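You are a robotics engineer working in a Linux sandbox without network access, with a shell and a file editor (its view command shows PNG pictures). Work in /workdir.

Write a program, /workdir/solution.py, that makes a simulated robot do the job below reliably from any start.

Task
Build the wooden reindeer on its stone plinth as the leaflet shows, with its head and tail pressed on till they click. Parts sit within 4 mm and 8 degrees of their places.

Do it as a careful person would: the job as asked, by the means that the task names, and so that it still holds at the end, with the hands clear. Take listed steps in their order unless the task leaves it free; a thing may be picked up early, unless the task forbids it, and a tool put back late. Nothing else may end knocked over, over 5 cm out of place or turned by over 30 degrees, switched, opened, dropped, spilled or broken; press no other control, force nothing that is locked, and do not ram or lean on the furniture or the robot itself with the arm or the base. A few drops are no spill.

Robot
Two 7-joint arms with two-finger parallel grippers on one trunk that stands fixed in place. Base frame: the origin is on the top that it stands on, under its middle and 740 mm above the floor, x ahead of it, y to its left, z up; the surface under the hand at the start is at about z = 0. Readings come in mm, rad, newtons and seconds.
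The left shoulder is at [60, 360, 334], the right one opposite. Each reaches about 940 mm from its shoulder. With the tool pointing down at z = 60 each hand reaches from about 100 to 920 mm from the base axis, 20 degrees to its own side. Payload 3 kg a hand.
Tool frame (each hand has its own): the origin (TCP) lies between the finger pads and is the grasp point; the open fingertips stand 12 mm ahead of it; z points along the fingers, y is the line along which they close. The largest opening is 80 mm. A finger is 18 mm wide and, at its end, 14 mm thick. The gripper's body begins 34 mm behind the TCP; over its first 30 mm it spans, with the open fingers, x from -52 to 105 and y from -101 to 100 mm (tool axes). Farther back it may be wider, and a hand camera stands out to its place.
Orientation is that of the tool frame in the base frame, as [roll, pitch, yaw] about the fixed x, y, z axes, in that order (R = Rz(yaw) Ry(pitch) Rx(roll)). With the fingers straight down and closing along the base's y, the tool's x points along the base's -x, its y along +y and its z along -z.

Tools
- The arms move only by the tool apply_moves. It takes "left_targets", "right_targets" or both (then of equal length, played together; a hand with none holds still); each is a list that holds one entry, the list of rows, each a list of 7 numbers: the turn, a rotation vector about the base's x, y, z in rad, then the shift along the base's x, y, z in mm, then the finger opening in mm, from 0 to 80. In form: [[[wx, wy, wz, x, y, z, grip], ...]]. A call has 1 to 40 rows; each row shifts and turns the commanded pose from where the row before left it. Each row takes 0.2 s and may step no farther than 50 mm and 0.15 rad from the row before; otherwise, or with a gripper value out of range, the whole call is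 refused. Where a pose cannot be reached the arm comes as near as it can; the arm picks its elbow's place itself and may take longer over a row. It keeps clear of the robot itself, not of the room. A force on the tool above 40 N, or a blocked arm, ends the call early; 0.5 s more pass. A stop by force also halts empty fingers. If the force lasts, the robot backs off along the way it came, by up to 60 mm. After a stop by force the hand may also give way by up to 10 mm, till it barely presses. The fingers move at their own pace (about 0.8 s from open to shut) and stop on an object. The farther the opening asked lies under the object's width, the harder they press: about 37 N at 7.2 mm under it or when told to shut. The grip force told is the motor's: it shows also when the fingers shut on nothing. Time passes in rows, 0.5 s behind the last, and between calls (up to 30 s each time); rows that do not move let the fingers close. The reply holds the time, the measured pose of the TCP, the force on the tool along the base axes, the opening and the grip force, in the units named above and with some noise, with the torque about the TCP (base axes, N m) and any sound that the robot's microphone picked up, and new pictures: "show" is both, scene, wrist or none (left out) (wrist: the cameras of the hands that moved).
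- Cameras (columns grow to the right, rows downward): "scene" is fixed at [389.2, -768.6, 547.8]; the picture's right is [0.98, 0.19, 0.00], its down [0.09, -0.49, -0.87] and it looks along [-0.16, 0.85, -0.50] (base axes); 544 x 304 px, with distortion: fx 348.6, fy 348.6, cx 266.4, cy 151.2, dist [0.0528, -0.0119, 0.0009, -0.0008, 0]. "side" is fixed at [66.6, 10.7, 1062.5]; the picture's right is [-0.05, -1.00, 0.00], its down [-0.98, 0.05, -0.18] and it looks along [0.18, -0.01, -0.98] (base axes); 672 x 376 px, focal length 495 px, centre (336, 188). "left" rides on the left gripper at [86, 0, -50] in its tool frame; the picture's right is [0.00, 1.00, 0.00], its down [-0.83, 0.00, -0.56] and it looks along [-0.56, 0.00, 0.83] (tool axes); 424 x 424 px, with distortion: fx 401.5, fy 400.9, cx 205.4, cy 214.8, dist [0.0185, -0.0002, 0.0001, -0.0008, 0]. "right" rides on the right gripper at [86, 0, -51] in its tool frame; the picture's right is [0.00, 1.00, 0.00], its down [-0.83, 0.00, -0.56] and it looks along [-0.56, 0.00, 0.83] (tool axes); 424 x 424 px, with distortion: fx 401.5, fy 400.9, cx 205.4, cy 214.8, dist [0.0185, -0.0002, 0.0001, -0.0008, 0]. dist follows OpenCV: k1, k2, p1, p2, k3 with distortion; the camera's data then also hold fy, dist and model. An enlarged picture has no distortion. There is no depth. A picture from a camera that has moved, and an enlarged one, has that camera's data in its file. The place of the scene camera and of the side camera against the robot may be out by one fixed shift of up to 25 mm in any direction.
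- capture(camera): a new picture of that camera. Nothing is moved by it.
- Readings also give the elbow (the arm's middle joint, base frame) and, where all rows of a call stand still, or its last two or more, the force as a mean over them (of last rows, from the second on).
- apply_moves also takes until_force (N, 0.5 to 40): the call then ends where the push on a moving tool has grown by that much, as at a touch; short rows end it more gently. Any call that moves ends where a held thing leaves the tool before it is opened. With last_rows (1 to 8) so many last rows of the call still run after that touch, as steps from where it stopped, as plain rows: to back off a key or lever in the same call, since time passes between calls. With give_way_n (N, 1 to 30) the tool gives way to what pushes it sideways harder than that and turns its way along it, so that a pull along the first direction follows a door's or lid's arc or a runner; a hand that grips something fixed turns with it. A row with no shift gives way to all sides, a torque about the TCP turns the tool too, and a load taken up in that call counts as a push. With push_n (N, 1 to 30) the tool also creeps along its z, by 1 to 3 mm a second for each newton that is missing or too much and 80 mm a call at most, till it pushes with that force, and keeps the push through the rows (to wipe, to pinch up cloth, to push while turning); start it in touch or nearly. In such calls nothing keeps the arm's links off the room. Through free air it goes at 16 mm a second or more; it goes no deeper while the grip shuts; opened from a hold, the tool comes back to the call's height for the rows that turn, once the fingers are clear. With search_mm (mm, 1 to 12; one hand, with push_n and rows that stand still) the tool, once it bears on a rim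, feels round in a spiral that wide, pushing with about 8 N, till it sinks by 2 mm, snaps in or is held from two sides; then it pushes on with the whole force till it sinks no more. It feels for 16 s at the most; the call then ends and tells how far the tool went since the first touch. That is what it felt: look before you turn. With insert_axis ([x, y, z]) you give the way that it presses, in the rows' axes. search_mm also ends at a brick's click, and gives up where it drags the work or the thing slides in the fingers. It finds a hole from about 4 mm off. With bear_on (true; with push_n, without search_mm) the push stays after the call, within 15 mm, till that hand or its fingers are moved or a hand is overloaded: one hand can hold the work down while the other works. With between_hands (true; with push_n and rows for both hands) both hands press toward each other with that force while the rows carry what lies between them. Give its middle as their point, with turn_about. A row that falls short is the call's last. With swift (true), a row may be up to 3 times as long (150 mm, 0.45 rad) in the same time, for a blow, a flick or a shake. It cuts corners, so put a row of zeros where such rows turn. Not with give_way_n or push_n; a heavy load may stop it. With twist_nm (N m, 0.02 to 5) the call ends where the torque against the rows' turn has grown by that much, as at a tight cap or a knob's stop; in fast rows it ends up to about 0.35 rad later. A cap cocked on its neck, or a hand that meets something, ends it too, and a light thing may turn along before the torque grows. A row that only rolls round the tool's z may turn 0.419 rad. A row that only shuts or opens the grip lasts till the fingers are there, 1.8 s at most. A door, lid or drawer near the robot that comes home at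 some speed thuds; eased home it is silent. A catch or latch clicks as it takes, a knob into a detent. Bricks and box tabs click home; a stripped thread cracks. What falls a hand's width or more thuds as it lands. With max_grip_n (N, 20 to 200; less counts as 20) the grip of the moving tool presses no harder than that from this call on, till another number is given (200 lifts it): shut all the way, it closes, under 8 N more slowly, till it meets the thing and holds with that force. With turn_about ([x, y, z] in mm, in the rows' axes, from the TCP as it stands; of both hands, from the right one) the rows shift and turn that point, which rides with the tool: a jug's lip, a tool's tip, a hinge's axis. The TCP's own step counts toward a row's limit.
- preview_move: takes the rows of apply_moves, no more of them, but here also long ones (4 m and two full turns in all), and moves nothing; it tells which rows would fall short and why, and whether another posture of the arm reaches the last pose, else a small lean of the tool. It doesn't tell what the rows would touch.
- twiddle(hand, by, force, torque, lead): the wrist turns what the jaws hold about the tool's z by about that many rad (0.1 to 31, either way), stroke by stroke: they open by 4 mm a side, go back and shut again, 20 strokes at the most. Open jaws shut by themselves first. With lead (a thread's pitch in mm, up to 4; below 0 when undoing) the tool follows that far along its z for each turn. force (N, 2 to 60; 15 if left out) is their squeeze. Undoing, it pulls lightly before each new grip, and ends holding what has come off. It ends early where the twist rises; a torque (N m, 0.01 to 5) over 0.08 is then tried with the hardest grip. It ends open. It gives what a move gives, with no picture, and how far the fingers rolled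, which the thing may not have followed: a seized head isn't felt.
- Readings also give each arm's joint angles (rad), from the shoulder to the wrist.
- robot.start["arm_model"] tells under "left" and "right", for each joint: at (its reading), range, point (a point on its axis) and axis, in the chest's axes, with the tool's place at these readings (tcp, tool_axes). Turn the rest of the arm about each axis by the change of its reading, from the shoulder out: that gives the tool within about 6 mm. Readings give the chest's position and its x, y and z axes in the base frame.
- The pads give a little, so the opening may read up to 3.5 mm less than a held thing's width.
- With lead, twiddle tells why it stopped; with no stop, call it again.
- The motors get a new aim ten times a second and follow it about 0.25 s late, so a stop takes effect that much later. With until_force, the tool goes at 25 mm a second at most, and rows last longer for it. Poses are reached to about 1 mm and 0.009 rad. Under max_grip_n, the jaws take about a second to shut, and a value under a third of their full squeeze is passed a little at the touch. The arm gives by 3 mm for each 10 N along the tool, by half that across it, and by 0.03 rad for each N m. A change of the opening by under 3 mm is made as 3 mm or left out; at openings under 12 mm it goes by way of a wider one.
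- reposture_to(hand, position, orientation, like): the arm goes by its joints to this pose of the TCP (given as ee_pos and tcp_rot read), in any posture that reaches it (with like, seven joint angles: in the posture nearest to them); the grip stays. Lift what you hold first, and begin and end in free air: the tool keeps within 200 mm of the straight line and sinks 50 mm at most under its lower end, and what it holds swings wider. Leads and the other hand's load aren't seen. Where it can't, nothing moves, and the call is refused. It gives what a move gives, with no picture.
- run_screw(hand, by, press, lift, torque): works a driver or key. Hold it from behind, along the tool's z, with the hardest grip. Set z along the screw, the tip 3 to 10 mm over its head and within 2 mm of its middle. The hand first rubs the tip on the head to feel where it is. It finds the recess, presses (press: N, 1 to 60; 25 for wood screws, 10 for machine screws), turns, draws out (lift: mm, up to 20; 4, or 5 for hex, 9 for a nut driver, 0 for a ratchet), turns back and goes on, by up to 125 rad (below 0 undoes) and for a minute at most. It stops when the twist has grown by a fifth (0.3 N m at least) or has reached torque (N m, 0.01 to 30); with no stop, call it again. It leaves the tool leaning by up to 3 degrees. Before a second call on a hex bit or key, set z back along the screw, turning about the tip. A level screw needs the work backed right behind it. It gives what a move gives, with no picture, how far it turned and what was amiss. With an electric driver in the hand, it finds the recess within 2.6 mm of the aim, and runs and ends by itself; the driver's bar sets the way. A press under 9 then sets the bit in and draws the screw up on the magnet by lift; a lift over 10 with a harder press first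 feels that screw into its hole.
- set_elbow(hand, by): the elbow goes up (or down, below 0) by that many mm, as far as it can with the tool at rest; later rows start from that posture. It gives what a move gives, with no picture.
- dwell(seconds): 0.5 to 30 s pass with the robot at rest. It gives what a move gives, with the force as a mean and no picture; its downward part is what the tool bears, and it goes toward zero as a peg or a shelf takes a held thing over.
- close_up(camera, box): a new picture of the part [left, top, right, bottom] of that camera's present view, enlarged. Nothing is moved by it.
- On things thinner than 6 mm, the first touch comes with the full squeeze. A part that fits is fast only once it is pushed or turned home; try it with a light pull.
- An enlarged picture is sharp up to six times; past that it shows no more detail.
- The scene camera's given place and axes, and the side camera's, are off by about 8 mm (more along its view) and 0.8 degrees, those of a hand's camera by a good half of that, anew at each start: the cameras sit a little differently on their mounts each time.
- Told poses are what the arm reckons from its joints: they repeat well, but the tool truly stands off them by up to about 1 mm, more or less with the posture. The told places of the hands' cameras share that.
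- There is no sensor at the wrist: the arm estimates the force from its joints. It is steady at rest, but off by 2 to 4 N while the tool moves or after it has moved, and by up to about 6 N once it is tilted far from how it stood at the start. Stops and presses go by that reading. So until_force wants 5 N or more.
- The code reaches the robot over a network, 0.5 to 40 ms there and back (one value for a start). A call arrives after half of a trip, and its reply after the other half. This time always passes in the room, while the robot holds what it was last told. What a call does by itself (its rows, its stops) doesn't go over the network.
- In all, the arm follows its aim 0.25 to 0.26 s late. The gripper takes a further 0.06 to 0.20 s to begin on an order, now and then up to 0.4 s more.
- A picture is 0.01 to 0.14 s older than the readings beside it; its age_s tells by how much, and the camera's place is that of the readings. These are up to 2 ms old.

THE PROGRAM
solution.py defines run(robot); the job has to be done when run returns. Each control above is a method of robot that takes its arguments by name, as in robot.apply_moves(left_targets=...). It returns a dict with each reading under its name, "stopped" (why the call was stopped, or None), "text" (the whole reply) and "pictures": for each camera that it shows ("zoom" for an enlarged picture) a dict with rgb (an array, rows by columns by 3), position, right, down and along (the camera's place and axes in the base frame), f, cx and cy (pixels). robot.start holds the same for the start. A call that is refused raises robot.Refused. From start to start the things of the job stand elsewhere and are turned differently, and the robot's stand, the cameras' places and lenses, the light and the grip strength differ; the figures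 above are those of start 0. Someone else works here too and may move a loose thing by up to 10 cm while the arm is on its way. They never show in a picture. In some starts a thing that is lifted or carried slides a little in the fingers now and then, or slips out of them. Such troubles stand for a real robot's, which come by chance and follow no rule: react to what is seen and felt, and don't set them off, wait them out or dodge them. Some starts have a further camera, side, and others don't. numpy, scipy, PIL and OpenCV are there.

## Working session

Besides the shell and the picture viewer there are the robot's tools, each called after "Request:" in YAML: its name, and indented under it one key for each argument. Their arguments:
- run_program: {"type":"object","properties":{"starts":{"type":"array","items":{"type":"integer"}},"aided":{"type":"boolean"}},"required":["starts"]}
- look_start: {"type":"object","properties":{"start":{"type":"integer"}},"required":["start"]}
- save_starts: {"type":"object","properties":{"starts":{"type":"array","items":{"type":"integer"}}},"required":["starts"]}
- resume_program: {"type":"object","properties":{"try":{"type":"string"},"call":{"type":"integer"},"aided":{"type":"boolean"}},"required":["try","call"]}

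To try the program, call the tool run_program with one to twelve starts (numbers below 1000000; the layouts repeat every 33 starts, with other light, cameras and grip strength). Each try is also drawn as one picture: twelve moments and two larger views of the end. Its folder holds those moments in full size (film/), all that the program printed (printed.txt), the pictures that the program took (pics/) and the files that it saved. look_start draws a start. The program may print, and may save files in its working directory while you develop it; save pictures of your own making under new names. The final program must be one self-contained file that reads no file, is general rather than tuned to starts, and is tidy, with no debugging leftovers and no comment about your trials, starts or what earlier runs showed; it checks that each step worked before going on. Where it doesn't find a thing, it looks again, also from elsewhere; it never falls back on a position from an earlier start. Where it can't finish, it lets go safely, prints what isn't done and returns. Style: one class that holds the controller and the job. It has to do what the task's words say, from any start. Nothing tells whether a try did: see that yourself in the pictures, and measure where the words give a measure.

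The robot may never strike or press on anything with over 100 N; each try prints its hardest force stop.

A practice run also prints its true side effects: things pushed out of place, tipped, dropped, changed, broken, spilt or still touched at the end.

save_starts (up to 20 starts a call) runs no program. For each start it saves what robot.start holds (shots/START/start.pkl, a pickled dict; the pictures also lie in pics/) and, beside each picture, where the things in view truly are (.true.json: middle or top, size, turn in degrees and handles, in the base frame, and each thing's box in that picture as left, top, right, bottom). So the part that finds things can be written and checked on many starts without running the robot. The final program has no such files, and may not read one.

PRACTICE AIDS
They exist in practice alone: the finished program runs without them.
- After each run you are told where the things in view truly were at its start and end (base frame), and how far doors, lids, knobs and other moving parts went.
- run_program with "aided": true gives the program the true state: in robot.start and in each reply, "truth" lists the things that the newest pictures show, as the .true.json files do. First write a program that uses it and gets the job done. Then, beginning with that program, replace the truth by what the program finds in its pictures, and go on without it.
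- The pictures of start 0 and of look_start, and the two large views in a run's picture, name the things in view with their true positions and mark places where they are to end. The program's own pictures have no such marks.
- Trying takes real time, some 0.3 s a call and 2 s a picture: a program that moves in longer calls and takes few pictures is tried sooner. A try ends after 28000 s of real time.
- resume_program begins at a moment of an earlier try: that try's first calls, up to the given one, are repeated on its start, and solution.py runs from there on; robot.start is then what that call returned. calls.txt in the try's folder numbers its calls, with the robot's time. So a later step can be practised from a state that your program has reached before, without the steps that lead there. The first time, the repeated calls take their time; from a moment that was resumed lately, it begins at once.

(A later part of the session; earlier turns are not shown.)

```bash
cd /workdir; cat dev/a_geom.py dev/a2_parts.py dev/consts.py
```

```text
import contextlib
import copy
import functools
import itertools
from types import SimpleNamespace as Record

import cv2
import numpy as np
from scipy.linalg import block_diag
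from scipy.ndimage import maximum_filter
from scipy.spatial import ConvexHull
from scipy.spatial.transform import Rotation

X, Y, Z = np.eye(3)
HANDS = ("left", "right")
OTHER = {"left": "right", "right": "left"}


# ---------------------------------------------------------------- geometry

def unit(v):
    v = np.asarray(v, float)
    return v / np.maximum(np.linalg.norm(v, axis=-1, keepdims=True), 1e-12)


def spin(vector):
    """Rotation matrices of rotation vectors."""
    return Rotation.from_rotvec(vector).as_matrix()


def spin_of(matrix):
    """Rotation vectors of rotation matrices."""
    return Rotation.from_matrix(matrix).as_rotvec()


def turn(axis, degrees):
    return spin(np.multiply.outer(np.radians(degrees), axis))


def swing(a, b):
    """The shortest rotation that takes direction a to direction b."""
    return Rotation.align_vectors([b], [a])[0].as_matrix()


def angle(a, b):
    """Degrees between directions."""
    return np.degrees(np.arccos(np.clip((unit(a) * unit(b)).sum(-1), -1, 1)))


def frame(position=(0, 0, 0), axes=np.eye(3)):
    """4 x 4 poses from positions and rotation matrices."""
    position, axes = np.asarray(position, float), np.asarray(axes, float)
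    pose = np.zeros(np.broadcast_shapes(position.shape[:-1], axes.shape[:-2]) + (4, 4))
    pose[..., :3, :3], pose[..., :3, 3], pose[..., 3, 3] = axes, position, 1
    return pose


def inverse(pose):
    axes = np.swapaxes(pose[..., :3, :3], -1, -2)
    return frame(-(axes @ pose[..., :3, 3:])[..., 0], axes)


def carry(pose, points):
    """Points of a frame, given in the frame that its pose is given in."""
    points = np.asarray(points, float)
    if points.ndim == 1:
        return pose[..., :3, :3] @ points + pose[..., :3, 3]
    return points @ np.swapaxes(pose[..., :3, :3], -1, -2) + pose[..., None, :3, 3]


def shifted(pose, shift):
    return frame(shift) @ pose


def nudged(pose, twist, pivot):
    """A pose turned by twist[:3] about a pivot and shifted by twist[3:]."""
    axes = spin(twist[:3])
    return frame(pivot + twist[3:] - axes @ pivot, axes) @ pose


def twist_between(a, b, point=(0, 0, 0)):
    """Turn from pose a to pose b, and the shift of a point that rides with them."""
    return np.r_[spin_of(b[:3, :3] @ a[:3, :3].T), carry(b, point) - carry(a, point)]


def box_distance(points, pose, half):
    """Signed distance of points from a box."""
    d = np.abs((points - pose[:3, 3]) @ pose[:3, :3]) - half
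    return np.sqrt((np.maximum(d, 0) ** 2).sum(-1)) + np.minimum(d.max(-1), 0)


# ---------------------------------------------------------------- shapes

CORNERS = np.array(list(itertools.product((-1, 1), repeat=3)), float)


def solid(points, tone, pose=np.eye(4), paint=False):
    """A convex piece: its planes, its box, and samples along its edges."""
    local = np.asarray(points, float)
    points = carry(pose, local)
    hull = ConvexHull(points)
    samples = []
    for face, (corners, neighbours) in enumerate(zip(hull.simplices, hull.neighbors)):
        for k, other in enumerate(neighbours):
            n1, n2 = hull.equations[face, :3], hull.equations[other, :3]
            if other > face and n1 @ n2 < 0.99999:
                a, b = points[np.delete(corners, k)]
                length = np.linalg.norm(b - a)
                count = int(np.ceil(length / (1.5 + length / 60)))
                samples += [np.r_[a + (b - a) * (i + 0.5) / count, (b - a) / length, n1, n2, length / count]
                            for i in range(count)]
    low, high = local.min(0), local.max(0)
    return Record(points=points[hull.vertices], tone=tone, paint=paint, edges=np.array(samples),
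                  planes=np.unique(hull.equations.round(6), axis=0),
                  box=(pose @ frame((low + high) / 2), (high - low) / 2))


def block(size, centre, tone, radius=0.0, axes=np.eye(3)):
    """A box, with rounded edges if a radius is given."""
    steps = np.radians(np.linspace(0, 90, 4 if radius > 2 else 3))
    octant = np.array([[np.cos(a) * np.cos(b), np.sin(a) * np.cos(b), np.sin(b)] for a in steps for b in steps])
    points = (CORNERS[:, None] * (np.array(size) / 2 - radius + radius * octant)).reshape(-1, 3)
    return solid(np.unique(points.round(6), axis=0), tone, frame(centre, axes))


def turned(profile, foot, tone, axes=np.eye(3), squash=1.0, paint=False):
    """A body of revolution about its z from (radius, height) pairs."""
    around = np.radians(np.arange(0, 360, 18))
    points = [[squash * r * np.cos(a), r * np.sin(a), z] for r, z in profile for a in around]
    return solid(points, tone, frame(foot, axes), paint)


def ball(radius, centre, tone):
    return block([2 * radius] * 3, centre, tone, radius)


def disc(radius, centre, tone, axes=np.eye(3)):
    """A round mark or hole on a face."""
    return turned([(radius, -0.05), (radius, 0.05)], centre, tone, axes, paint=True)


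def square(side, centre):
    """A square hole in a level face."""
    return solid(CORNERS * [side / 2, side / 2, 0.05], "hole", frame(centre), paint=True)


def tine(a, b, width, thickness):
    """A flat branch between two points of the y-z plane."""
    a, b = np.r_[0, a], np.r_[0, b]
    return block([thickness, width, np.linalg.norm(b - a)], (a + b) / 2, "white", 1.0, swing(Z, b - a))


def shape(solids, boxes=None):
    """The model of a thing, joined from convex pieces."""
    bulk = [s for s in solids if not s.paint]
    edges, tones = [], []
    for s in solids:
        keep = np.ones(len(s.edges), bool)
        for other in bulk:
            if other is not s:
                depth = (s.edges[:, :3] @ other.planes[:, :3].T + other.planes[:, 3]).max(1)
                keep &= depth > (0.2 if other.tone == s.tone else -0.2)
        edges.append(s.edges[keep])
        tones += [s.tone] * keep.sum()
    edges, points = np.vstack(edges), np.vstack([s.points for s in bulk])
    centre = (points.min(0) + points.max(0)) / 2
    skin = edges[np.unique((edges[:, :3] // 5), axis=0, return_index=True)[1], :3]
    return Record(solids=solids, skin=skin, corners=points[ConvexHull(points).vertices], centre=centre,
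                  radius=np.linalg.norm(points - centre, axis=1).max(),
                  planes=np.vstack([s.planes for s in bulk]),
                  starts=np.cumsum([0] + [len(s.planes) for s in bulk[:-1]]),
                  boxes=boxes or [s.box for s in bulk],
                  points=edges[:, :3], tangents=edges[:, 3:6], faces=edges[:, 6:12].reshape(-1, 2, 3),
                  lengths=edges[:, 12], tones=np.array(tones))


def chords(model, points, rays, margin=0.0):
    """Where lines enter and leave each convex piece of a model that is swollen by a margin, in lengths of their rays."""
    slope = rays @ model.planes[:, :3].T + 1e-9
    cut = (margin - points @ model.planes[:, :3].T - model.planes[:, 3]) / slope
    return (np.maximum.reduceat(np.where(slope < 0, cut, -np.inf), model.starts, axis=1),
            np.minimum.reduceat(np.where(slope > 0, cut, np.inf), model.starts, axis=1))


def hidden(points, eye, model, pose, margin):
    """Which points a thing, swollen by a margin, hides from an eye."""
    back = inverse(pose)
    points, eye = carry(back, points), carry(back, eye)
    rays = eye - points
    along = np.clip(((model.centre - points) * rays).sum(1) / (rays * rays).sum(1), 0, 1)
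    near = np.linalg.norm(points + along[:, None] * rays - model.centre, axis=1) < model.radius + margin + 1
    result = np.zeros(len(points), bool)
    if near.any():
        enter, leave = chords(model, points[near], rays[near], margin)
        result[near] = (np.maximum(enter, 0) < np.minimum(leave, 1)).any(1)
    return result


def plinth_shape():
    top = [[sx * x, sy * y] for sx in (-1, 1) for sy in (-1, 1) for x, y in ((100, 45), (85, 60))]
    return shape([solid([[*p, z] for p in top for z in (-22, 0)], "stone")]
                 + [disc(4.2, [x, y, 0], "hole") for x in (-40, 40) for y in (-15, 15)])


def leg_shape():
    tenon = [[sx * a, sy * a, z] for sx in (-1, 1) for sy in (-1, 1) for a, z in ((5, 70), (5, 82.5), (3.5, 84))]
    solids = [block([16, 40, 18], [0, 0, 61], "wood", 2), solid(tenon, "pale")]
    for y in (-15, 15):
        solids += [turned([(6.8, 0), (5.5, 9)], [0, y, 0], "dark"),
                   turned([(5.5, 9), (7.1, 54)], [0, y, 0], "wood"),
                   turned([(2.7, -14), (3.7, -13), (3.7, 0)], [0, y, 0], "pale")]
    return shape(solids)


def body_shape():
    return shape([block([128, 42, 40], [0, 0, 20], "wood", 8),
                  turned([(10.5, 38), (9.5, 72)], [43, 0, 0], "wood"),
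                  turned([(4, 72), (4, 82), (3, 83)], [43, 0, 0], "pale"),
                  disc(3.8, [-48, 0, 40], "hole"), square(11, [-40, 0, 0]), square(11, [40, 0, 0])]
                 + [disc(3, [x, y, 40.1], "white") for x, y in ((-34, -6), (-28, 8), (-16, -7), (-4, 7), (8, -6))])


def collar_shape():
    wall = ((17.3, -6), (17.3, 6), (12.3, 6), (11.1, 4.8), (11.1, -4.8), (12.3, -6))
    return shape([solid([[r * np.cos(a), r * np.sin(a), z] for a in np.radians([start, start + 18]) for r, z in wall], "red")
                  for start in range(0, 360, 18)], boxes=[(np.eye(4), np.array([17.0, 17.0, 6.0]))])


def head_shape():
    solids = [block([36, 34, 32], [0, 0, 16], "wood", 3.4),
              turned([(13.3, 17), (9, 42.2), (5.8, 46)], [0, 0, 14.5], "wood", turn(Y, 90)),
              ball(5, [46, 0, 17.3], "dark"), disc(4.3, [0, 0, 0], "hole")]
    for side in (-1, 1):
        solids += [square(6.6, [-2, side * 8.5, 32]), disc(2.1, [9, side * 17.1, 22], "dark", turn(X, 90))]
        solids += [turned(profile, [-13, side * 16, 24], "ear", turn(X, -side * 65), 0.4)
                   for profile in ([(1.9, 0), (5.1, 7), (3.4, 11.4)], [(3.4, 11.4), (0.8, 18.2)])]
    return shape(solids)


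def antler_shape():
    return shape([block([6.2, 6.2, 13], [0, 0, -5.5], "white", 0.8), block([8, 9, 12], [0, 0, 6], "white", 1.2),
                  tine((-0.2, 10), (16.4, 34.3), 5.2, 6), tine((15.7, 31), (20.4, 65.2), 4.8, 6),
                  tine((15.4, 31.2), (39.6, 44), 4.6, 6), tine((17.5, 46.3), (4, 59.2), 4.8, 6)])


def tail_shape():
    return shape([turned([(6, 0), (8.5, 7), (8, 16), (2, 28)], [0, 0, 0], "white"),
                  turned([(2.5, -12), (3.5, -11), (3.5, 0)], [0, 0, 0], "pale")])


def board_shape():
    return shape([block([270, 280, 18], [0, 0, -9], "board")])


def sheet_shape():
    """The leaflet, which stands like a tent; the origin is the middle of its front foot."""
    side = ((0, 0), (90, 265), (135, 265), (195, 0))
    return shape([solid([[x, y, z] for y in (-210, 210) for x, z in side], "paper")],
                 boxes=[(frame(axes=turn(Y, 19)) @ frame([60, 0, 140]), np.array([66, 216, 146])),
                        (frame([145, 0, 135]), np.array([55, 216, 135]))])


@functools.lru_cache(None)
def hand_shape(gap, camera):
    """The gripper in its tool frame, with or without its camera."""
    solids = [solid([[sx * x, sy * 102, z] for sx in (-1, 1) for sy in (-1, 1) for x, z in ((19, -34), (31, -112))], "hand"),
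              block([24, 30, 32], [-41, 0, -66], "hand")]
    solids += [block([26, 26, 26], [93, 0, -67], "hand", 0, turn(Y, -34))] * camera
    pad = [(9, -6.5), (9, 9), (6, 12.3)]
    shank = [(9, 8, -6.5), (9, 15, -6.5), (10.5, 11, -34), (10.5, 26.5, -34), (10.5, 26.5, -22)]
    for side in (-1, 1):
        solids += [solid([[sx * x, side * (gap / 2 + y), z] for sx in (-1, 1) for x, z in pad for y in (0, 14.5)], "hand"),
                   solid([[sx * x, side * (gap / 2 + y), z] for sx in (-1, 1) for x, y, z in shank], "hand")]
    return shape(solids)


def finger_points(gap):
    """Points on both fingers in the tool frame, at one opening or at each of many."""
    finger = [(x, y, z) for x in (-9, -3, 3, 9) for y in (0, 7, 14.5) for z in (-6, 1.5, 9) if y != 7 or abs(x) == 9]
    finger += [(x, y, 12.3) for x in (-6, 0, 6) for y in (0, 7, 14.5)]
    finger += [(x, y, z) for x in (-10.5, 0, 10.5) for y, z in ((11, -15), (21, -15), (11, -26), (26.5, -24))]
    points = finger + np.multiply.outer(gap / 2, Y[None])
    return np.concatenate([points * [1, -1, 1], points], -2)


# ---------------------------------------------------------------- arms

REST_POSTURE = np.array([0, -0.1, 0, 2.3, 0, 0.8, -0.6])
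PARKED = np.array([0, -0.6, 0, 2.1, 0, 1.4, 0])
JOINT_MARGINS = np.array([0.12] * 6 + [0.24])
# Balls (x, y, z, radius) that fill the gripper's body and the wrist, in the tool frame.
PALM_BALLS = np.array([(x, y, -39, 5) for x in (-14, 0, 14) for y in np.linspace(-96, 96, 17)]
                      + [(0, y, -53, 19.5) for y in np.linspace(-83, 83, 13)]
                      + [(0, y, -86, 31) for y in np.linspace(-72, 72, 7)]
                      + [(*([93, 0, -67] + turn(Y, -34) @ corner * 6.5), 8.5) for corner in CORNERS]
                      + [(-41, 0, -66, 23), (70, 0, -82, 9), (50, 0, -90, 9)], float)
WRIST_BALLS = np.array([(0, 0, -250, 50), (0, 0, -207, 56), (0, 0, -165, 50), (0, 0, -130, 46), (0, 64, -134, 29)], float)
BULK_BALLS = np.array([(0, y, -70, 38) for y in (-68, -34, 0, 34, 68)]
                      + [(93, 0, -67, 23), (-41, 0, -66, 23), (0, 45, -8, 25), (0, -45, -8, 25), (0, 0, -8, 25)], float)


def arm_model(told, chest):
    """Joint axes and ranges of an arm, in the base frame."""
    axes = unit(np.array(told["axis"]) @ chest[:3, :3].T)
    u, _, v = np.linalg.svd(np.array(told["tool_axes"]).T)
    low, high = np.array(told["range"]).T
    return Record(at=np.array(told["at"]), low=low, high=high, points=carry(chest, told["point"]), axes=axes,
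                  cross=np.cross(np.eye(3), axes[:, None]), tool=chest @ frame(told["tcp"], u @ v))


def forward(arm, joints):
    """Tool poses, joint points and joint axes of many postures."""
    count = len(joints)
    axes, shift = np.tile(np.eye(3), (count, 1, 1)), np.zeros((count, 3))
    points, directions = np.empty((2, count, 7, 3))
    sine, versine = np.sin(joints - arm.at), 1 - np.cos(joints - arm.at)
    for i, cross in enumerate(arm.cross):
        points[:, i], directions[:, i] = axes @ arm.points[i] + shift, axes @ arm.axes[i]
        axes = axes @ (np.eye(3) + sine[:, i, None, None] * cross + versine[:, i, None, None] * (cross @ cross))
        shift = points[:, i] - axes @ arm.points[i]
    return frame(shift, axes) @ arm.tool, points, directions


def solve(arm, goals, joints, rounds=30):
    """Postures near the given ones that reach the goal poses, and which of them do."""
    low, high = arm.low + JOINT_MARGINS, arm.high - JOINT_MARGINS
    joints, miss = np.clip(joints, low, high), np.full(len(joints), np.inf)
    live = np.arange(len(joints))
    for _ in range(rounds):
        tool, points, directions = forward(arm, joints[live])
        error = np.hstack([(goals[live, :3, 3] - tool[:, :3, 3]) / 300,
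                           spin_of(goals[live, :3, :3] @ tool[:, :3, :3].transpose(0, 2, 1))])
        miss[live] = np.linalg.norm(error, axis=1)
        busy = miss[live] > 5e-4
        if not busy.any():
            break
        jacobian = np.concatenate([np.cross(directions, tool[:, None, :3, 3] - points) / 300, directions], 2)[busy]
        live, error = live[busy], error[busy]
        error *= np.minimum(1, 0.7 / miss[live])[:, None]
        for _ in range(2):
            step = (jacobian @ np.linalg.solve(jacobian.transpose(0, 2, 1) @ jacobian + 2e-3 * np.eye(6), error[..., None]))[..., 0]
            jacobian = jacobian * ~((joints[live] <= low) & (step < 0) | (joints[live] >= high) & (step > 0))[..., None]
        joints[live] = np.clip(joints[live] + step, low, high)
    return joints, miss < 2e-3


def link_balls(arm, joints):
    """Tool poses, and the arm as balls from the shoulder to the fingers: centres and radii."""
    tool, points, axes = forward(arm, joints)
    shoulder, upper, elbow, wrist = (points[:, i] for i in (1, 2, 3, 4))
    forearm = axes[:, 4] * np.sign(((wrist - elbow) * axes[:, 4]).sum(1))[:, None]
    balls = [(shoulder + 68 * axes[:, 1], 64), (shoulder - 68 * axes[:, 1], 64), (shoulder, 66),
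             (0.7 * shoulder + 0.3 * upper, 62), (0.35 * shoulder + 0.65 * upper, 62),
             (elbow + 52 * axes[:, 3], 60), (elbow - 52 * axes[:, 3], 60), (wrist - 310 * forearm, 62),
             (wrist - 230 * forearm, 60), (wrist - 120 * forearm + 45 * axes[:, 5], 55),
             (wrist - 120 * forearm - 45 * axes[:, 5], 55), (wrist + 68 * axes[:, 5], 56),
             (wrist - 68 * axes[:, 5], 56), (wrist, 58)]
    on_tool = np.vstack([WRIST_BALLS, BULK_BALLS])
    centres = np.concatenate([np.stack([c for c, _ in balls], 1), carry(tool, on_tool[:, :3])], 1)
    return tool, centres, np.r_[[r for _, r in balls], on_tool[:, 3]]


def distance(centres, radii, obstacles, cap=40.0):
    """For each set of balls, its least distance (up to cap) from obstacles: boxes swollen by a radius."""
    result = np.full(len(centres), float(cap))
    middle = centres.mean(1)
    reach = (np.linalg.norm(centres - middle[:, None], axis=2) + radii).max(1)
    for pose, half, swell in obstacles:
        near = box_distance(middle, pose, half) - reach - swell < result
        if near.any():
            result[near] = np.minimum(result[near], (box_distance(centres[near], pose, half) - radii).min(1) - swell)
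    return result


def slab(low, high):
    """An upright obstacle between two corners."""
    return frame(np.add(low, high) / 2), np.subtract(high, low) / 2, 0.0


def path_length(path):
    return np.linalg.norm(np.diff(path, axis=0), axis=1).sum()


def shortcut(path, free):
    """A path without the stops that free straight moves can skip."""
    kept = [0]
    while kept[-1] < len(path) - 1:
        ahead = path[kept[-1] + 1:]
        kept.append(kept[-1] + 1 + max(np.flatnonzero(free(np.broadcast_to(path[kept[-1]], ahead.shape), ahead)), default=0))
    return list(path[kept])


def finger_room(tools, gap, obstacles, cap=40.0):
    return distance(carry(tools, finger_points(gap)), 0.0, obstacles, cap)


def palm_room(tools, obstacles, cap=40.0):
    return distance(carry(tools, PALM_BALLS[:, :3]), PALM_BALLS[:, 3], obstacles, cap)


def backed(tools, length):
    """Tool poses drawn back along the fingers."""
    return tools @ frame([0, 0, -length])


def boxes_of(thing, swell=0.0):
    return [(thing.pose @ pose, half, swell) for pose, half in thing.model.boxes]



# ---------------------------------------------------------------- the kit

PLINTH_TOP, BOARD_TOP = 22.0, 18.0
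FLOORS = (0, BOARD_TOP)
ORDER = ("leg", "leg", "body", "collar", "head", "antler", "antler", "tail")
MODELS = {"plinth": plinth_shape(), "board": board_shape(), "sheet": sheet_shape(), "leg": leg_shape(), "body": body_shape(),
          "collar": collar_shape(), "head": head_shape(), "antler": antler_shape(), "tail": tail_shape()}
ROUND, HALF_ROUND = range(0, 360, 15), range(0, 180, 15)
SAME, FLIPPED, SPUN = (frame(axes=turn(Z, yaws)) for yaws in ([0], [0, 180], ROUND))

# tone: the material that gives it away.        twins: its symmetries.
# rests: (what points down, how deep it sticks in a board, yaws).
# lays: the sides on which it may be laid down, the handiest first.
# holds: (point, closing axis, width, how far the pads may sit off the point, cost).
# parent, seats: where it belongs.              tips: its points that meet the parent first.
# depth: how far it slides home from there.     clicks: whether it has to be pressed till it clicks.
PARTS = {
    "leg": Record(
        tone="wood", twins=FLIPPED, rests=[(-Z, 14, HALF_ROUND), (X, 0, ROUND), (Y, 0, ROUND)],
        lays=[X], holds=[((0, 0, 58), X, 16, 7, 0), ((0, 0, 48), Y, 44, 9, 0.8), ((0, 0, 22), Y, 43, 9, 1.5)],
        parent="plinth", seats=frame([[-40, 0, 0], [40, 0, 0]]), tips=[(0, -15, -14), (0, 15, -14)], depth=14, clicks=False),
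    "body": Record(
        tone="wood", twins=SAME, rests=[(-Z, 0, ROUND), (Y, 0, ROUND), (-Y, 0, ROUND), ((-0.4, 0, 0.9), 0, ROUND)],
        lays=[-Z, Y, -Y], holds=[((-3, 0, 22), Y, 42, 9, 0), ((-3, 0, 20), Z, 40, 9, 1), ((43, 0, 57), X, 20, 5, 3)],
        parent="plinth", seats=frame([0, 0, 70]) @ FLIPPED, tips=[(-40, 0, 0), (40, 0, 0)], depth=14, clicks=False),
    "collar": Record(
        tone="red", twins=np.vstack([SPUN, frame(axes=turn(X, 180)) @ SPUN]),
        rests=[(-Z, 0, [0]), ((0.4, 0, -0.9), 0, ROUND), ((1, 0, -1), 0, ROUND), (X, 0, HALF_ROUND)],
        lays=[-Z, X], holds=[((0, 0, 0), Y, 36, 7, 0), ((-9, 0, 0), Z, 12, 7, 2)],
        parent="body", seats=frame([[43, 0, 46]]), tips=[(0, 0, -6)], depth=43, clicks=False),
    "head": Record(
        tone="wood", twins=SAME,
        rests=[(-Z, 0, ROUND), (Z, 0, ROUND), (-X, 0, ROUND), ((0, 0.9, -0.45), 0, ROUND), ((0, -0.9, -0.45), 0, ROUND)],
        lays=[-Z, -X, Z], holds=[((2, 0, 15), Y, 34, 9, 0), ((3, 0, 16), Z, 32, 7, 1), ((16.5, 0, 17.3), X, 69, 4, 1.5)],
        parent="body", seats=frame([[43, 0, 72]]), tips=[(0, 0, 0)], depth=11, clicks=True),
    "antler": Record(
        tone="white", twins=SAME, rests=[(-Z, 12, ROUND), (X, 0, ROUND), (-X, 0, ROUND)],
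        lays=[X, -X], holds=[((0, 17, 39), X, 6, 6, 0), ((0, 8, 22), (0, 0.826, -0.564), 5.2, 9, 2)],
        parent="head", seats=frame([[-2, 8.5, 32], [-2, -8.5, 32]]) @ FLIPPED, tips=[(0, 0, -12)], depth=12, clicks=False),
    "tail": Record(
        tone="white", twins=SPUN, rests=[(-Z, 12, [0]), (X, 0, ROUND)],
        lays=[X], holds=[((0, 0, 11.5), Y, 17, 6, 0), ((0, 0, 8), Z, 40, 6, 2)],
        parent="body", seats=frame([[-48, 0, 40]]), tips=[(0, 0, -12)], depth=12, clicks=True)}

# Any way up, for a part that has fallen and leans on something.
TUMBLED = [(down, 0, ROUND) for down in itertools.product(range(-2, 3), repeat=3) if np.abs(down).max() == 2]

# How far a fit may move a thing: three turns (rad) and three shifts (mm).
LOOSE = (0.15, 0.15, 0.3, 10, 10, 6)
LEVEL = (0.002, 0.002, 0.1, 15, 15, 0.3)
KNOWN = (0.02, 0.02, 0.04, 3, 3, 0.7)
RESTING = (0.03, 0.03, 0.1, 4, 4, 0.15)
TRIM = (0.001, 0.001, 0.008, 2, 2, 0.15)
SEATED = (0.05, 0.05, 0.1, 2, 2, 3)
HELD = (0.015, 0.12, 0.015, 4, 1, 4)
FIRM = (0.005, 0.02, 0.005, 0.5, 0.3, 0.5)
# The same for a built part against the others, for all of them together, for a view, and for a camera on its hand.
PLAY = (0.01, 0.01, 0.02, 0.6, 0.6, 0.5)
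SWAY = (0.003, 0.003, 0.01, 1.5, 1.5, 0.8)
VIEW_SLACK = (0.002, 0.002, 0.002, 0.8, 0.8, 0.8)
MOUNT_SLACK = (0.012, 0.012, 0.012, 8, 8, 8)

# How a part may have turned and slid between the pads, along the tool's axes.
SLIPS = [(0, tilt, 0, x, 0, z) for tilt in (0, -0.12, 0.12, -0.35, 0.35, -0.6, 0.6) for x in (0, -5, 5) for z in (0, -5, 5, 10, 15)]

# Ways to slant a downward tool about its level closing axis.
SLANTS = np.arange(-60, 61, 15)

BLUSH = np.array([0.83, -0.55])
APPROACH, LIFT, ABOVE_PARTS = 45.0, 60.0, 112.0
ATTEMPTS = 14
```

```bash
cd /workdir; cat dev/b_vis.py dev/c_motion.py
```

```text
# ---------------------------------------------------------------- pictures

def make_view(picture, hand):
    """An enlarged picture with its told camera pose, as brightness and two colour differences."""
    u, _, v = np.linalg.svd(np.array([picture["right"], picture["down"], picture["along"]]).T)
    red, green, blue = picture["rgb"].astype(np.float32).transpose(2, 0, 1)
    colours = np.dstack([(red + green + blue) / 3, red - green, (red + green) / 2 - blue])
    told = frame(picture["position"], u @ v)
    return Record(hand=hand, told=told, pose=told, rgb=picture["rgb"], colours=cv2.GaussianBlur(colours, (0, 0), 0.8),
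                  f=picture["f"], centre=np.array([picture["cx"], picture["cy"]]), blinds=[])


def project(view, points):
    local = (points - view.pose[:3, 3]) @ view.pose[:3, :3]
    return view.f * local[..., :2] / np.maximum(local[..., 2:], 1) + view.centre


def unproject(view, pixel, height):
    """Where a pixel's ray meets a level plane."""
    ray = view.pose[:3, :3] @ np.r_[(pixel - view.centre) / view.f, 1]
    return view.pose[:3, 3] + ray * (height - view.pose[2, 3]) / ray[2]


def sample(image, pixels):
    pixels = pixels.astype(np.float32)
    return cv2.remap(image, pixels[..., 0], pixels[..., 1], cv2.INTER_LINEAR, borderMode=cv2.BORDER_REPLICATE)


def outline(view, model, pose, others=()):
    """The contour samples of a thing that a view shows, with their outward normals in the picture."""
    eye = view.pose[:3, 3]
    facing = (model.faces * (carry(inverse(pose), eye) - model.points)[:, None]).sum(2)
    index = np.flatnonzero(facing[:, 0] * facing[:, 1] < 0)
    points = carry(pose, model.points[index])
    pixels = project(view, points)
    keep = ((pixels > 4) & (pixels < np.array(view.colours.shape[1::-1]) - 5)).all(1)
    for blind, at, margin in [(model, pose, -0.2), *others, *view.blinds]:
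        keep[keep] = ~hidden(points[keep], eye, blind, at, margin)
    index, points, pixels = index[keep], points[keep], pixels[keep]
    across = np.cross(model.tangents[index] @ pose[:3, :3].T, unit(points - eye))
    foreshortening = np.linalg.norm(across, axis=1)
    across *= np.sign((across * (model.faces[index].sum(1) @ pose[:3, :3].T)).sum(1))[:, None]
    flat = (across @ view.pose[:3, :3])[:, :2]
    depth = (points - eye) @ view.pose[:3, 2]
    return Record(points=points, pixels=pixels, normals=unit(flat), tones=model.tones[index], scale=view.f / depth,
                  across=across / np.maximum(np.linalg.norm(flat, axis=1), 1e-9)[:, None],
                  weights=np.minimum(model.lengths[index] * foreshortening, 2.0))


def find_edges(view, line, reach):
    """Along each contour normal: where the picture has edges (mm outward), and how clear they are."""
    steps = np.arange(-reach - 2, reach + 3)
    tangents = line.normals[:, ::-1] * [-1, 1]
    rays = line.pixels[:, None] + steps[:, None] * line.normals[:, None]
    profile = sum(sample(view.colours, rays + k * tangents[:, None]) for k in (-2, 0, 2)) / 3
    change = profile[:, 2:] - profile[:, :-2]
    level = profile[:, 1:-1, :1] + 12
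    change[..., 1:] -= change[..., :1] * profile[:, 1:-1, 1:] / level
    slope = np.linalg.norm(change * [1, 2.5, 2.0], axis=2)
    before, peak, after = slope[:, :-2], slope[:, 1:-1], slope[:, 2:]
    is_peak = (peak >= before) & (peak > after)
    offsets = steps[2:-2] + 0.5 * (before - after) / np.minimum(before - 2 * peak + after, -1e-9) * is_peak
    contrast = is_peak * peak / level[:, 1:-1, 0]
    clarity = contrast ** 2 / (contrast ** 2 + 0.08 ** 2) * np.sqrt(contrast / contrast.max(1, keepdims=True).clip(1e-6))
    return offsets / line.scale[:, None], clarity


def match(view, line):
    """The share of a contour that lies on clear edges."""
    if line.weights.sum() < 8:
        return 0.0
    offsets, clarity = find_edges(view, line, 4)
    width = np.hypot(0.35, 0.7 / line.scale)[:, None]
    return float((clarity * np.exp(-0.5 * (offsets / width) ** 2)).max(1) @ line.weights / line.weights.sum())


def leeway(things, joined):
    """The covariance of things' twists: each one's own slack, and the sway that joined things share with the first."""
    blocks = [np.kron(np.eye(2), thing.slack_axes) * thing.slack for thing in things]
    blocks += [np.diag(PLAY) * (1 if k else 0.1) for k in range(len(joined))]
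    shared = np.zeros((len(blocks), 6, 6))
    for lever, thing in zip(shared[len(things):], joined):
        lever += np.eye(6)
        lever[3:, :3] = np.cross(np.eye(3), carry(thing.pose, thing.pivot) - joined[0].pose[:3, 3]).T
    root = np.hstack([block_diag(*blocks), shared.reshape(-1, 6) * SWAY])
    return root @ root.T


def fit(views, things, widths, joined=(), mounts=None):
    """Move things, and each view a little, till the models' contours lie on the pictures' edges.

    A thing's slack (radians and mm about its pivot, in its slack_axes) holds it to where it was expected.
    Joined things move mostly as one. With mounts (a correction of each hand camera's place) those are fitted too.
    """
    hands = list(mounts or ())
    stiffness = np.linalg.inv(block_diag(
        leeway(things, joined), np.diag(np.array(VIEW_SLACK * len(views) + MOUNT_SLACK * len(hands), float) ** 2)))
    things = [*things, *joined]
    view_at, mount_at = 6 * len(things), 6 * (len(things) + len(views))
    expected = [thing.pose for thing in things]
    state = np.zeros(len(stiffness))
    for k, hand in enumerate(hands):
        state[mount_at + 6 * k:mount_at + 6 * k + 6] = twist_between(np.eye(4), mounts[hand])
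    rest = [view.pose for view in views]
    for width in widths:
        rows, found, weights, blur = [], [], [], []
        for j, view in enumerate(views):
            for i, thing in enumerate(things):
                line = outline(view, thing.model, thing.pose, [(o.model, o.pose, -0.2) for o in things if o is not thing])
                if len(line.points) < 4:
                    continue
                spread = np.hypot(width, 0.7 / line.scale)
                offsets, clarity = find_edges(view, line, int(np.ceil(2.6 * (spread * line.scale).mean())))
                row = np.zeros((len(offsets), len(state)))
                row[:, 6 * i:6 * i + 6] = np.hstack(
                    [np.cross(line.points - carry(thing.pose, thing.pivot), line.across), line.across])
                camera = -np.hstack([np.cross(line.points - view.pose[:3, 3], line.across) @ view.pose[:3, :3],
                                     line.across @ view.pose[:3, :3]])
                row[:, view_at + 6 * j:view_at + 6 * j + 6] = camera
                if hands:
                    k = mount_at + 6 * hands.index(view.hand)
                    row[:, k:k + 6] = camera
                rows.append(row)
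                found.append((offsets, clarity))
                weights.append(line.weights / np.hypot(0.7, 1 / line.scale) ** 2)
                blur.append(spread[:, None])
        step = np.zeros(len(state))
        for _ in range(6 if rows else 0):
            normal, pull = stiffness.copy(), -stiffness @ state
            for row, (offsets, clarity), weight, spread in zip(rows, found, weights, blur):
                belief = clarity * np.exp(-0.5 * ((offsets - (row @ step)[:, None]) / spread) ** 2)
                total = belief.sum(1) + 1e-12
                trusted = row.T * (weight * total / (total + 0.15))
                normal += trusted @ row
                pull += trusted @ ((belief * offsets).sum(1) / total)
            step = np.linalg.solve(normal, pull)
        state += step
        for i, thing in enumerate(things):
            thing.pose = nudged(expected[i], state[6 * i:6 * i + 6], carry(expected[i], thing.pivot))
        for k, hand in enumerate(hands):
            mounts[hand] = nudged(np.eye(4), state[mount_at + 6 * k:mount_at + 6 * k + 6], np.zeros(3))
        for j, view in enumerate(views):
            base = view.told @ mounts[view.hand] if hands else rest[j]
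            view.pose = base @ nudged(np.eye(4), state[view_at + 6 * j:view_at + 6 * j + 6], np.zeros(3))


class ReindeerBuilder:
    """Drives the two arms and builds the reindeer with them."""

    def __init__(self, robot):
        self.robot = robot
        self.state = start = robot.start
        self.random = np.random.default_rng(0)
        chest = frame(start["chest position"], np.array(start["chest axes"]).T)
        self.arms = {hand: arm_model(start["arm_model"][hand], chest) for hand in HANDS}
        self.aim = {hand: self.tool(hand) for hand in HANDS}
        self.opening = {hand: float(min(80, start[hand + "_finger_gap"])) for hand in HANDS}
        self.lens = start["pictures"]["left"]
        self.told_mount = {hand: inverse(self.tool(hand)) @ make_view(start["pictures"][hand], hand).told for hand in HANDS}
        self.mounts = {hand: np.eye(4) for hand in HANDS}
        self.load = {hand: None for hand in HANDS}
        self.tints, self.bounds, self.sheet = {}, None, None
        self.boards, self.loose, self.built = [], [], []
        self.offset = np.eye(4)  # from where the parent of the part in work belongs to where it was last seen
        self.decoys, self.misses, self.clicked = [], [], False

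    # ------------------------------------------------------------ readings and plain moves

    def tool(self, hand):
        return frame(self.state[hand + "_ee_pos"], Rotation.from_euler("xyz", self.state[hand + "_tcp_rot"]).as_matrix())

    def joints(self, hand):
        return np.array(self.state[hand + "_joint angles"])

    def gap(self, hand):
        return self.state[hand + "_finger_gap"]

    def force(self, hand):
        return np.array(self.state[hand + "_contact_force"])

    def holding(self, hand):
        """Whether the fingers press on something."""
        return self.state[hand + "_grip_force"] > 5 and self.gap(hand) > 2

    def rows(self, hand, goal, step):
        twist = twist_between(self.aim[hand], goal)
        count = max(1, int(np.ceil(max(np.linalg.norm(twist[3:]) / step, np.linalg.norm(twist[:3]) / (0.004 * step)))))
        return [[*map(float, twist / min(count, 36)), self.opening[hand]]] * min(count, 36)

    def move(self, hand, goal, step=20.0, still=0, **options):
        """Go straight to a pose, then rest for some rows. False if the move was stopped."""
        start = self.aim[hand]
        rows = self.rows(hand, goal, step) + [[0, 0, 0, 0, 0, 0, self.opening[hand]]] * still
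        self.state = self.robot.apply_moves(**{hand + "_targets": [rows]}, **options)
        self.clicked |= any(sound in str(self.state.get("heard")) for sound in ("snap", "click"))
        self.aim[hand] = goal
        if self.state["stopped"] or np.linalg.norm(self.force(hand)) < 5 < np.linalg.norm(twist_between(goal, self.tool(hand))[3:]):
            twist, got = twist_between(start, goal), self.tool(hand)[:3, 3] - start[:3, 3]
            share = got @ twist[3:] / max(twist[3:] @ twist[3:], 1e-6)
            on_line = nudged(start, np.clip(share, 0, 1) * twist, start[:3, 3])
            off = np.linalg.norm(on_line[:3, 3] - self.tool(hand)[:3, 3])
            self.aim[hand] = on_line if off < 2.5 else self.tool(hand)
            return False
        return True

    def jaws(self, hand, opening):
        self.opening[hand] = float(np.clip(opening, 0, 80))
        self.move(hand, self.aim[hand])

    def in_reach(self, hand, *goals):
        """Whether the arm's own controller can follow straight lines through these poses."""
        rows = [[*map(float, twist_between(a, b) / 4), self.opening[hand]]
                for a, b in zip((self.aim[hand],) + goals, goals) for _ in range(4)]
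        return "fall short" not in self.robot.preview_move(**{hand + "_targets": [rows]})["text"]

    # ------------------------------------------------------------ free space

    def obstacles(self, *skip):
        """The table, the walls, the camera post, and all things but those to be skipped."""
        room = self.bounds or Record(far=650, left=545, right=-900)
        result = [slab([-900, -1500, -500], [1500, 1500, 0]), slab([room.far - 8, -1500, 0], [1500, 1500, 1500]),
                  slab([-900, room.left - 8, 0], [1500, 1500, 1500]), slab([-900, -1500, 0], [1500, room.right - 60, 160]),
                  slab([-70, -50, 0], [50, 50, 60]), slab([-90, -30, 50], [90, 30, 115]),
                  slab([-200, -25, 0], [15, 25, 1500]), slab([-250, -150, 780], [120, 150, 1500])]
        if self.bounds is None:
            return result + [slab([0, -900, 0], [900, 900, 130]), slab([500, -900, 0], [900, 900, 270])]
        for things, swell in (([self.sheet], 3), (self.boards + self.built, 0), (self.loose, 2)):
            result += [box for thing in things if not any(thing is other for other in skip) for box in boxes_of(thing, swell)]
        return result

    def feet(self, leave=0.0):
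        """The columns of both arms, as far round them as the arms' controller keeps clear, less some leave."""
        return [(frame(arm.points[0] * [1, 1, 0] + centre), np.array(half), swell - leave) for arm in self.arms.values()
                for centre, half, swell in (([0, 0, 120], [0, 0, 80], 101.5), ([-80, 0, 45], [0, 0, 0], 104))]

    def robot_obstacles(self, hand, other_joints=None):
        """Both arms' feet and the other arm with its load, as obstacles."""
        other = OTHER[hand]
        tool, centres, radii = link_balls(self.arms[other], np.atleast_2d(
            self.joints(other) if other_joints is None else other_joints))
        result = [(frame(c), np.zeros(3), r + 20) for row in centres for c, r in zip(row, radii)] + self.feet()
        if self.load[other]:
            load = self.load[other]
            result += [(at @ load.grip @ pose, half, 0.0) for at in tool for pose, half in load.thing.model.boxes]
        return result

    def hand_room(self, hand, tools, obstacles, cap=40.0):
        """Free space round the gripper at each of these poses."""
        return np.minimum(finger_room(tools, self.gap(hand), obstacles, cap), palm_room(tools, obstacles, cap))

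    def arm_room(self, hand, joints, obstacles):
        """Free space round the links from the elbow to the wrist in each posture, and between them and the shoulder."""
        _, centres, radii = link_balls(self.arms[hand], joints)
        links = slice(5, -len(BULK_BALLS))
        own = np.linalg.norm(centres[:, 9:, None] - centres[:, None, :5], axis=3) - radii[9:, None] - radii[:5] - 4
        bent = np.linalg.norm(centres[:, -len(BULK_BALLS):, None] - centres[:, None, 7:11], axis=3) \
            - radii[-len(BULK_BALLS):, None] - radii[7:11] + 8
        return np.minimum.reduce([distance(centres[:, links], radii[links] + 6, obstacles), own.min((1, 2)), bent.min((1, 2))])

    def room_for(self, hand, joints, obstacles):
        """For each posture: the free space round the whole arm with what it holds, and how high its lowest point is."""
        tools, centres, radii = link_balls(self.arms[hand], joints)
        room = np.minimum(self.arm_room(hand, joints, obstacles), self.hand_room(hand, tools, obstacles))
        height = (centres[..., 2] - radii).min(1)
        if self.load[hand]:
            points = carry(tools @ self.load[hand].grip, self.load[hand].thing.model.skin)
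            room, height = np.minimum(room, distance(points, 3.0, obstacles)), np.minimum(height, points[..., 2].min(1))
        return np.c_[room, height]

    def postures(self, hand, poses, obstacles, seeds, hint=REST_POSTURE):
        """For each sequence of tool poses, the best postures that run through it, and their cost."""
        arm, (count, length) = self.arms[hand], poses.shape[:2]
        starts = REST_POSTURE + self.random.normal(size=(count, seeds, 7)) * [0.6, 0.4, 0.6, 0.3, 1.1, 0.6, 1.4]
        starts[:, 0], starts[:, 1] = self.joints(hand), hint
        poses, joints = np.repeat(poses, seeds, 0), np.zeros((count * seeds, length, 7))
        live, previous = np.arange(count * seeds), starts.reshape(-1, 7)
        cost = np.zeros(count * seeds)
        for k in range(length):
            if len(live):
                joints[live, k], good = solve(arm, poses[live, k], previous, 10 if k else 30)
                room = self.arm_room(hand, joints[live, k], obstacles)
                good &= (room > 0) & ((np.abs(joints[live, k] - previous).max(1) < 0.5) | (k == 0))
                edge = np.minimum(joints[live, k] - arm.low, arm.high - joints[live, k])
                cost[live] = np.maximum(cost[live], (((joints[live, k] - REST_POSTURE) * [.4, .6, .6, .2, .45, .3, .15]) ** 2).sum(1)
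                                        + 1.5 * (1 - room / 40) ** 2 + 20 * (np.maximum(0, 0.35 - edge) ** 2).sum(1))
                cost[live[~good]] = np.inf
                live, previous = live[good], joints[live[good], k]
        cost = cost.reshape(count, seeds)
        best = cost.argmin(1)
        return joints.reshape(count, seeds, length, 7)[np.arange(count), best], cost.min(1)

    # ------------------------------------------------------------ travel

    def passable(self, hand, ends, obstacles, wanted):
        """A test of straight joint moves: do they keep the wanted room and height, or what the ends allow near those?"""
        need = np.maximum(self.room_for(hand, ends, obstacles) - [1.5, 4], -10)

        def free(a, b):
            result = np.ones(len(a), bool)
            for spacing in (0.5, 0.06):
                index = np.flatnonzero(result)
                if len(index):
                    counts = np.ceil(np.abs(b - a)[index].max(1) / spacing).astype(int) + 1
                    owner = np.repeat(index, counts)
                    share = np.concatenate([np.linspace(0, 1, n + 1)[1:] for n in counts])
                    joints = a[owner] + share[:, None] * (b - a)[owner]
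                    away = np.maximum(0, np.abs(joints[:, None] - ends).max(2) - 0.1)
                    least = np.minimum(wanted, (need + away[..., None] * [25, 200]).min(1))
                    result[owner[(self.room_for(hand, joints, obstacles) < least).any(1)]] = False
            return result
        return free

    def route(self, hand, goal, obstacles, wanted, rounds):
        """Postures that lead to the goal by straight joint moves, found by growing paths from both ends; or None."""
        arm, ends = self.arms[hand], np.array([self.joints(hand), goal])
        free, tools = self.passable(hand, ends, obstacles, wanted), forward(arm, ends)[0]
        trees = [[[end]] for end in ends]
        for spread in np.linspace(0.15, 0.9, rounds):
            first, last = (np.array([path[-1] for path in tree]) for tree in trees)
            behind, ahead = (np.array([path_length(path) for path in tree]) for tree in trees)
            gaps = np.linalg.norm(first[:, None] - last, axis=2)
            order = np.argsort(behind[:, None] + 1.5 * gaps + ahead, axis=None)[:1000]
            order = order[np.sort(self.random.permutation(len(order))[:200])]
            for i, j in (np.unravel_index(order[k:k + 40], gaps.shape) for k in range(0, len(order), 40)):
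                for k in np.flatnonzero(free(first[i], last[j])):
                    return shortcut(np.array(trees[0][i[k]] + trees[1][j[k]][::-1]), free)
            lifts = self.random.normal(size=(2, 20, 3)) * 200 * spread + [0, 0, 110]
            raised = solve(arm, (frame(lifts) @ tools[:, None]).reshape(-1, 4, 4), np.repeat(ends, 20, 0))[0]
            mixed = self.random.dirichlet([0.6] * 3, 50) @ np.vstack([ends, PARKED]) + self.random.normal(size=(50, 7)) * spread
            vias = np.clip(np.vstack([raised, mixed]), arm.low + 0.2, arm.high - 0.2)
            for tree, nodes in zip(trees, (first, last)):
                near = np.tile(np.linalg.norm(vias[:, None] - nodes, axis=2).argmin(1), 2)
                steps = np.vstack([vias, 0.35 * vias + 0.65 * nodes[near[:len(vias)]]])
                tree += [tree[near[k]] + [steps[k]] for k in np.flatnonzero(free(nodes[near], steps))]
        return None

    def reposture(self, hand, joints, pose=None):
        """Go straight to a posture; pose is the tool's exact goal. False if it doesn't get there."""
        pose = forward(self.arms[hand], joints[None])[0][0] if pose is None else pose
        try:
            self.state = self.robot.reposture_to(hand=hand, position=pose[:3, 3].tolist(), like=joints.tolist(),
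                                                 orientation=Rotation.from_matrix(pose[:3, :3]).as_euler("xyz").tolist())
        except self.robot.Refused:
            return False
        arrived = not self.state["stopped"] and np.linalg.norm(twist_between(pose, self.tool(hand))[3:]) < 4
        self.aim[hand] = pose if arrived else self.tool(hand)
        return arrived

    def travel(self, hand, joints, pose=None):
        """Go through free space to a posture, if possible above all loose parts. False if it can't."""
        obstacles = self.obstacles() + self.robot_obstacles(hand)
        path = self.route(hand, joints, obstacles, (22, ABOVE_PARTS), 4) or self.route(hand, joints, obstacles, (14, 0), 7)
        if path is None:
            return False
        stops = [stop for a, b in zip(path, path[1:])
                 for stop in np.linspace(a, b, int((np.abs(b - a) / [1, 1, 1, 1, 1.3, 1.3, 2.5]).max()) + 2)[1:]]
        for before, stop in zip(path[:1] + stops, stops):
            if not self.reposture(hand, stop, pose if stop is stops[-1] else None):
                if self.state["stopped"] and "left the tool" not in self.state["stopped"]:
                    self.reposture(hand, before)
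                    raise InterruptedError(f"the {hand} arm met something on its way")
                return False
        return True

    def park(self, hand):
        return np.abs(self.joints(hand) - PARKED).max() < 0.2 or self.travel(hand, PARKED)

    def make_way(self, hand):
        """Park the other arm; if this one is in its way, park this one first."""
        if not self.park(OTHER[hand]) and self.park(hand):
            self.park(OTHER[hand])

    # ------------------------------------------------------------ looking

    def camera(self, hand, tool=None):
        return (self.tool(hand) if tool is None else tool) @ self.told_mount[hand] @ self.mounts[hand]

    def snap(self, hand, target=None, size=0):
        """A picture from a hand's camera, enlarged so as to span a size (mm) round a target."""
        height, width = self.lens["rgb"].shape[:2]
        half, middle = min(height, width) / 2, np.array([width, height]) / 2
        if target is not None:
            local = carry(inverse(self.camera(hand)), target)
            scale = self.lens["f"] / max(local[2], 30)
            half = np.clip(scale * size / 2, half / 4, half)
            middle = np.clip(local[:2] * scale + [self.lens["cx"], self.lens["cy"]], half, 2 * middle - half)
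        corner = np.floor(middle - half).astype(int)
        box = [*corner.tolist(), *(corner + int(2 * half)).tolist()]
        view = make_view(self.robot.close_up(camera=hand, box=box)["pictures"]["zoom"], hand)
        view.pose = view.told @ self.mounts[hand]
        view.blinds = [(hand_shape(round(self.gap(h)), h != hand), self.tool(h), 1.2 if h == hand else 2.0) for h in HANDS]
        return view

    def view_poses(self, hand, target, directions, ranges, rolls):
        """Tool poses whose camera looks at a target from directions, distances and rolls; with the direction of each."""
        toward = -unit(directions)
        right = unit(np.cross(Z + 1e-3 * X, -toward))
        axes = np.stack([right, np.cross(toward, right), toward], -1)
        cameras = (frame(target, axes)[:, None, None] @ frame(-np.outer(ranges, Z))[:, None] @ frame(axes=turn(Z, rolls)))
        return cameras.reshape(-1, 4, 4) @ inverse(self.camera(hand, np.eye(4))), np.repeat(
            np.arange(len(toward)), len(ranges) * len(rolls))

    def go_to_best(self, hand, tools, costs, obstacles=None, sink=0):
        """Travel to the cheapest of these tool poses that the arm can reach, and sink from by so much. False if none."""
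        obstacles, loaded = obstacles or self.obstacles() + self.robot_obstacles(hand), self.holding(hand)
        room = self.hand_room(hand, tools, obstacles)
        costs = np.where(room > 14, costs + (1 - room / 40), np.inf)
        order, failed = np.argsort(costs)[:min(np.isfinite(costs).sum(), 800)], []
        for chunk in (order[k:k + 160] for k in range(0, len(order), 160)):
            joints, cost = self.postures(hand, shifted(tools[chunk, None], -np.outer(np.unique([0, sink]), Z)), obstacles, 5)
            good = np.isfinite(cost)
            chunk, joints, cost = chunk[good], joints[good, 0], cost[good] + costs[chunk[good]]
            if good.any():
                change = joints - self.joints(hand)
                way = self.joints(hand) + np.linspace(0.15, 0.85, 6)[:, None, None] * change
                clash = np.maximum(0, -self.room_for(hand, way.reshape(-1, 7), obstacles)[:, 0]).reshape(6, -1).mean(0)
                cost += 0.3 * np.abs(change).max(1) + clash / 12
            for _ in range(min(3, good.sum())):
                k = np.argmin(cost + sum(8 * np.exp(-((joints - other)[:, :4] ** 2).sum(1)) for other in failed))
                if self.travel(hand, joints[k], tools[chunk[k]]):
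                    return True
                failed.append(joints[k])
                if len(failed) == 7 or loaded != self.holding(hand):
                    return False
        return False

    def look(self, hand, points, elevation, ranges, earlier=(), blinds=(), obstacles=None, axis=None):
        """Bring a hand's camera to where it sees points from about an elevation.

        It looks past the blinds, from aside of earlier views and, if an axis is given, partly along that.
        """
        points = np.atleast_2d(points)
        target = points.mean(0)
        heights, bearings = np.radians([(h, b) for h in (12, 22, 34, 48, 62, 76, 89.9) if abs(h - elevation) < 42
                                        for b in range(0, 360, 20 if h < 70 else 45 if h < 80 else 360)]).T
        directions = np.c_[np.cos(heights) * np.cos(bearings), np.cos(heights) * np.sin(bearings), np.sin(heights)]
        costs = ((np.degrees(heights) - elevation) / 22) ** 2
        for view in earlier:
            costs += 5 * (1 - np.linalg.norm(np.cross(directions, unit(view.pose[:3, 3] - target)), axis=1))
        if axis is not None:
            costs += 6 * np.maximum(0, 0.65 - np.abs(directions @ axis))
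        for k, direction in enumerate(directions if blinds else ()):
            eye = target + ranges[0] * direction
            costs[k] += 6 * np.any([hidden(points, eye, *blind) for blind in blinds], 0).mean()
        tools, index = self.view_poses(hand, target, directions, ranges, np.arange(0, 360, 40))
        far = np.linalg.norm(self.camera(hand, tools)[:, :3, 3] - target, axis=1) - ranges[0]
        return self.go_to_best(hand, tools, costs[index] + np.abs(far) / 120, obstacles)
```

```bash
cd /workdir; sleep 120; cat /tmp/r1.txt /tmp/r189.txt /tmp/r190.txt; ls -la /tmp/cases_018*; ls runs/; grep -n "body" runs/018_start168/trace.txt | head -40
```

```text
010_start10
010_start12
010_start24
010_start26
010_start28
010_start30
010_start31
010_start7
012_start26
013_start67
013_start68
013_start69
013_start77
015_start101
015_start102
015_start114
015_start117
016_start134
016_start135
016_start147
016_start150
017_start152
017_start154
017_start158
017_start160
018_start168
018_start179
018_start189
018_start190
4:      body [412. 177.  58.] tilt 0 sc 0.72
53:216 inspect: True left body mid [412.2 177.3  61.1] [412.3 177.2  19.6] yaw -53.6 tilt 0.2 agree [0.73] 
56:     SABOTAGE body [401. 177. 161.]
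60:234 fit_part: body FALSE (4s)
61:240 inspect: True left body mid [382.5 163.8  39.8] [348.9 139.4  38.9] yaw -54.0 tilt 88.8 agree [0.53] 
64:254 fit_part: body FALSE 
65:261 inspect: True left body mid [382.7 163.9  40.3] [349.2 139.4  39.2] yaw -53.9 tilt 88.5 agree [0.55] 
68:275 fit_part: body FALSE 
69:279 inspect: True left body mid [382.  164.2  39.1] [348.4 139.9  39.5] yaw 125.9 tilt 90.5 agree [0.52] (11s)
72:290 fit_part: body FALSE (12s)
73:296 inspect: True left body mid [381.8 163.9  39.5] [348.1 139.6  39.4] yaw -54.2 tilt 89.8 agree [0.53] 
76:310 fit_part: body FALSE 
77:317 inspect: True left body mid [382.6 163.7  40.3] [349.1 139.2  39.3] yaw -53.9 tilt 88.7 agree [0.55] 
80:322 fit_part: body FALSE (24s)
81:326 inspect: True left body mid [382.4 163.9  39.4] [348.8 139.5  39.2] yaw -54.1 tilt 89.8 agree [0.55] (12s)
84:331 fit_part: body FALSE (34s)
85:336 inspect: True left body mid [382.2 163.7  39. ] [348.6 139.4  39.4] yaw -54.1 tilt 90.6 agree [0.53] 
88:341 fit_part: body FALSE (25s)
89:346 inspect: True left body mid [382.2 163.5  39.1] [348.5 139.3  39.4] yaw -54.2 tilt 90.5 agree [0.52] 
92:351 fit_part: body FALSE (30s)
93:356 inspect: True left body mid [382.  163.5  39. ] [348.3 139.3  39.4] yaw -54.2 tilt 90.6 agree [0.53] 
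96:361 fit_part: body FALSE (29s)
97:365 inspect: True left body mid [382.5 163.6  39.2] [348.9 139.3  39.3] yaw -54.0 tilt 90.0 agree [0.54] (14s)
100:370 fit_part: body FALSE (41s)
101:375 inspect: True left body mid [382.  163.7  39.2] [348.3 139.5  39.3] yaw -54.2 tilt 90.2 agree [0.53] 
104:380 fit_part: body FALSE (29s)
105:385 inspect: True left body mid [381.9 163.7  39.2] [348.3 139.4  39.3] yaw -54.2 tilt 90.1 agree [0.52] 
108:390 fit_part: body FALSE (29s)
109:395 inspect: True left body mid [382.  163.8  39. ] [348.4 139.5  39.5] yaw -54.1 tilt 90.6 agree [0.53] 
112:400 fit_part: body FALSE (29s)
119:RuntimeError: the body could not be fittedls: cannot access '/tmp/cases_018*': No such file or directory
```

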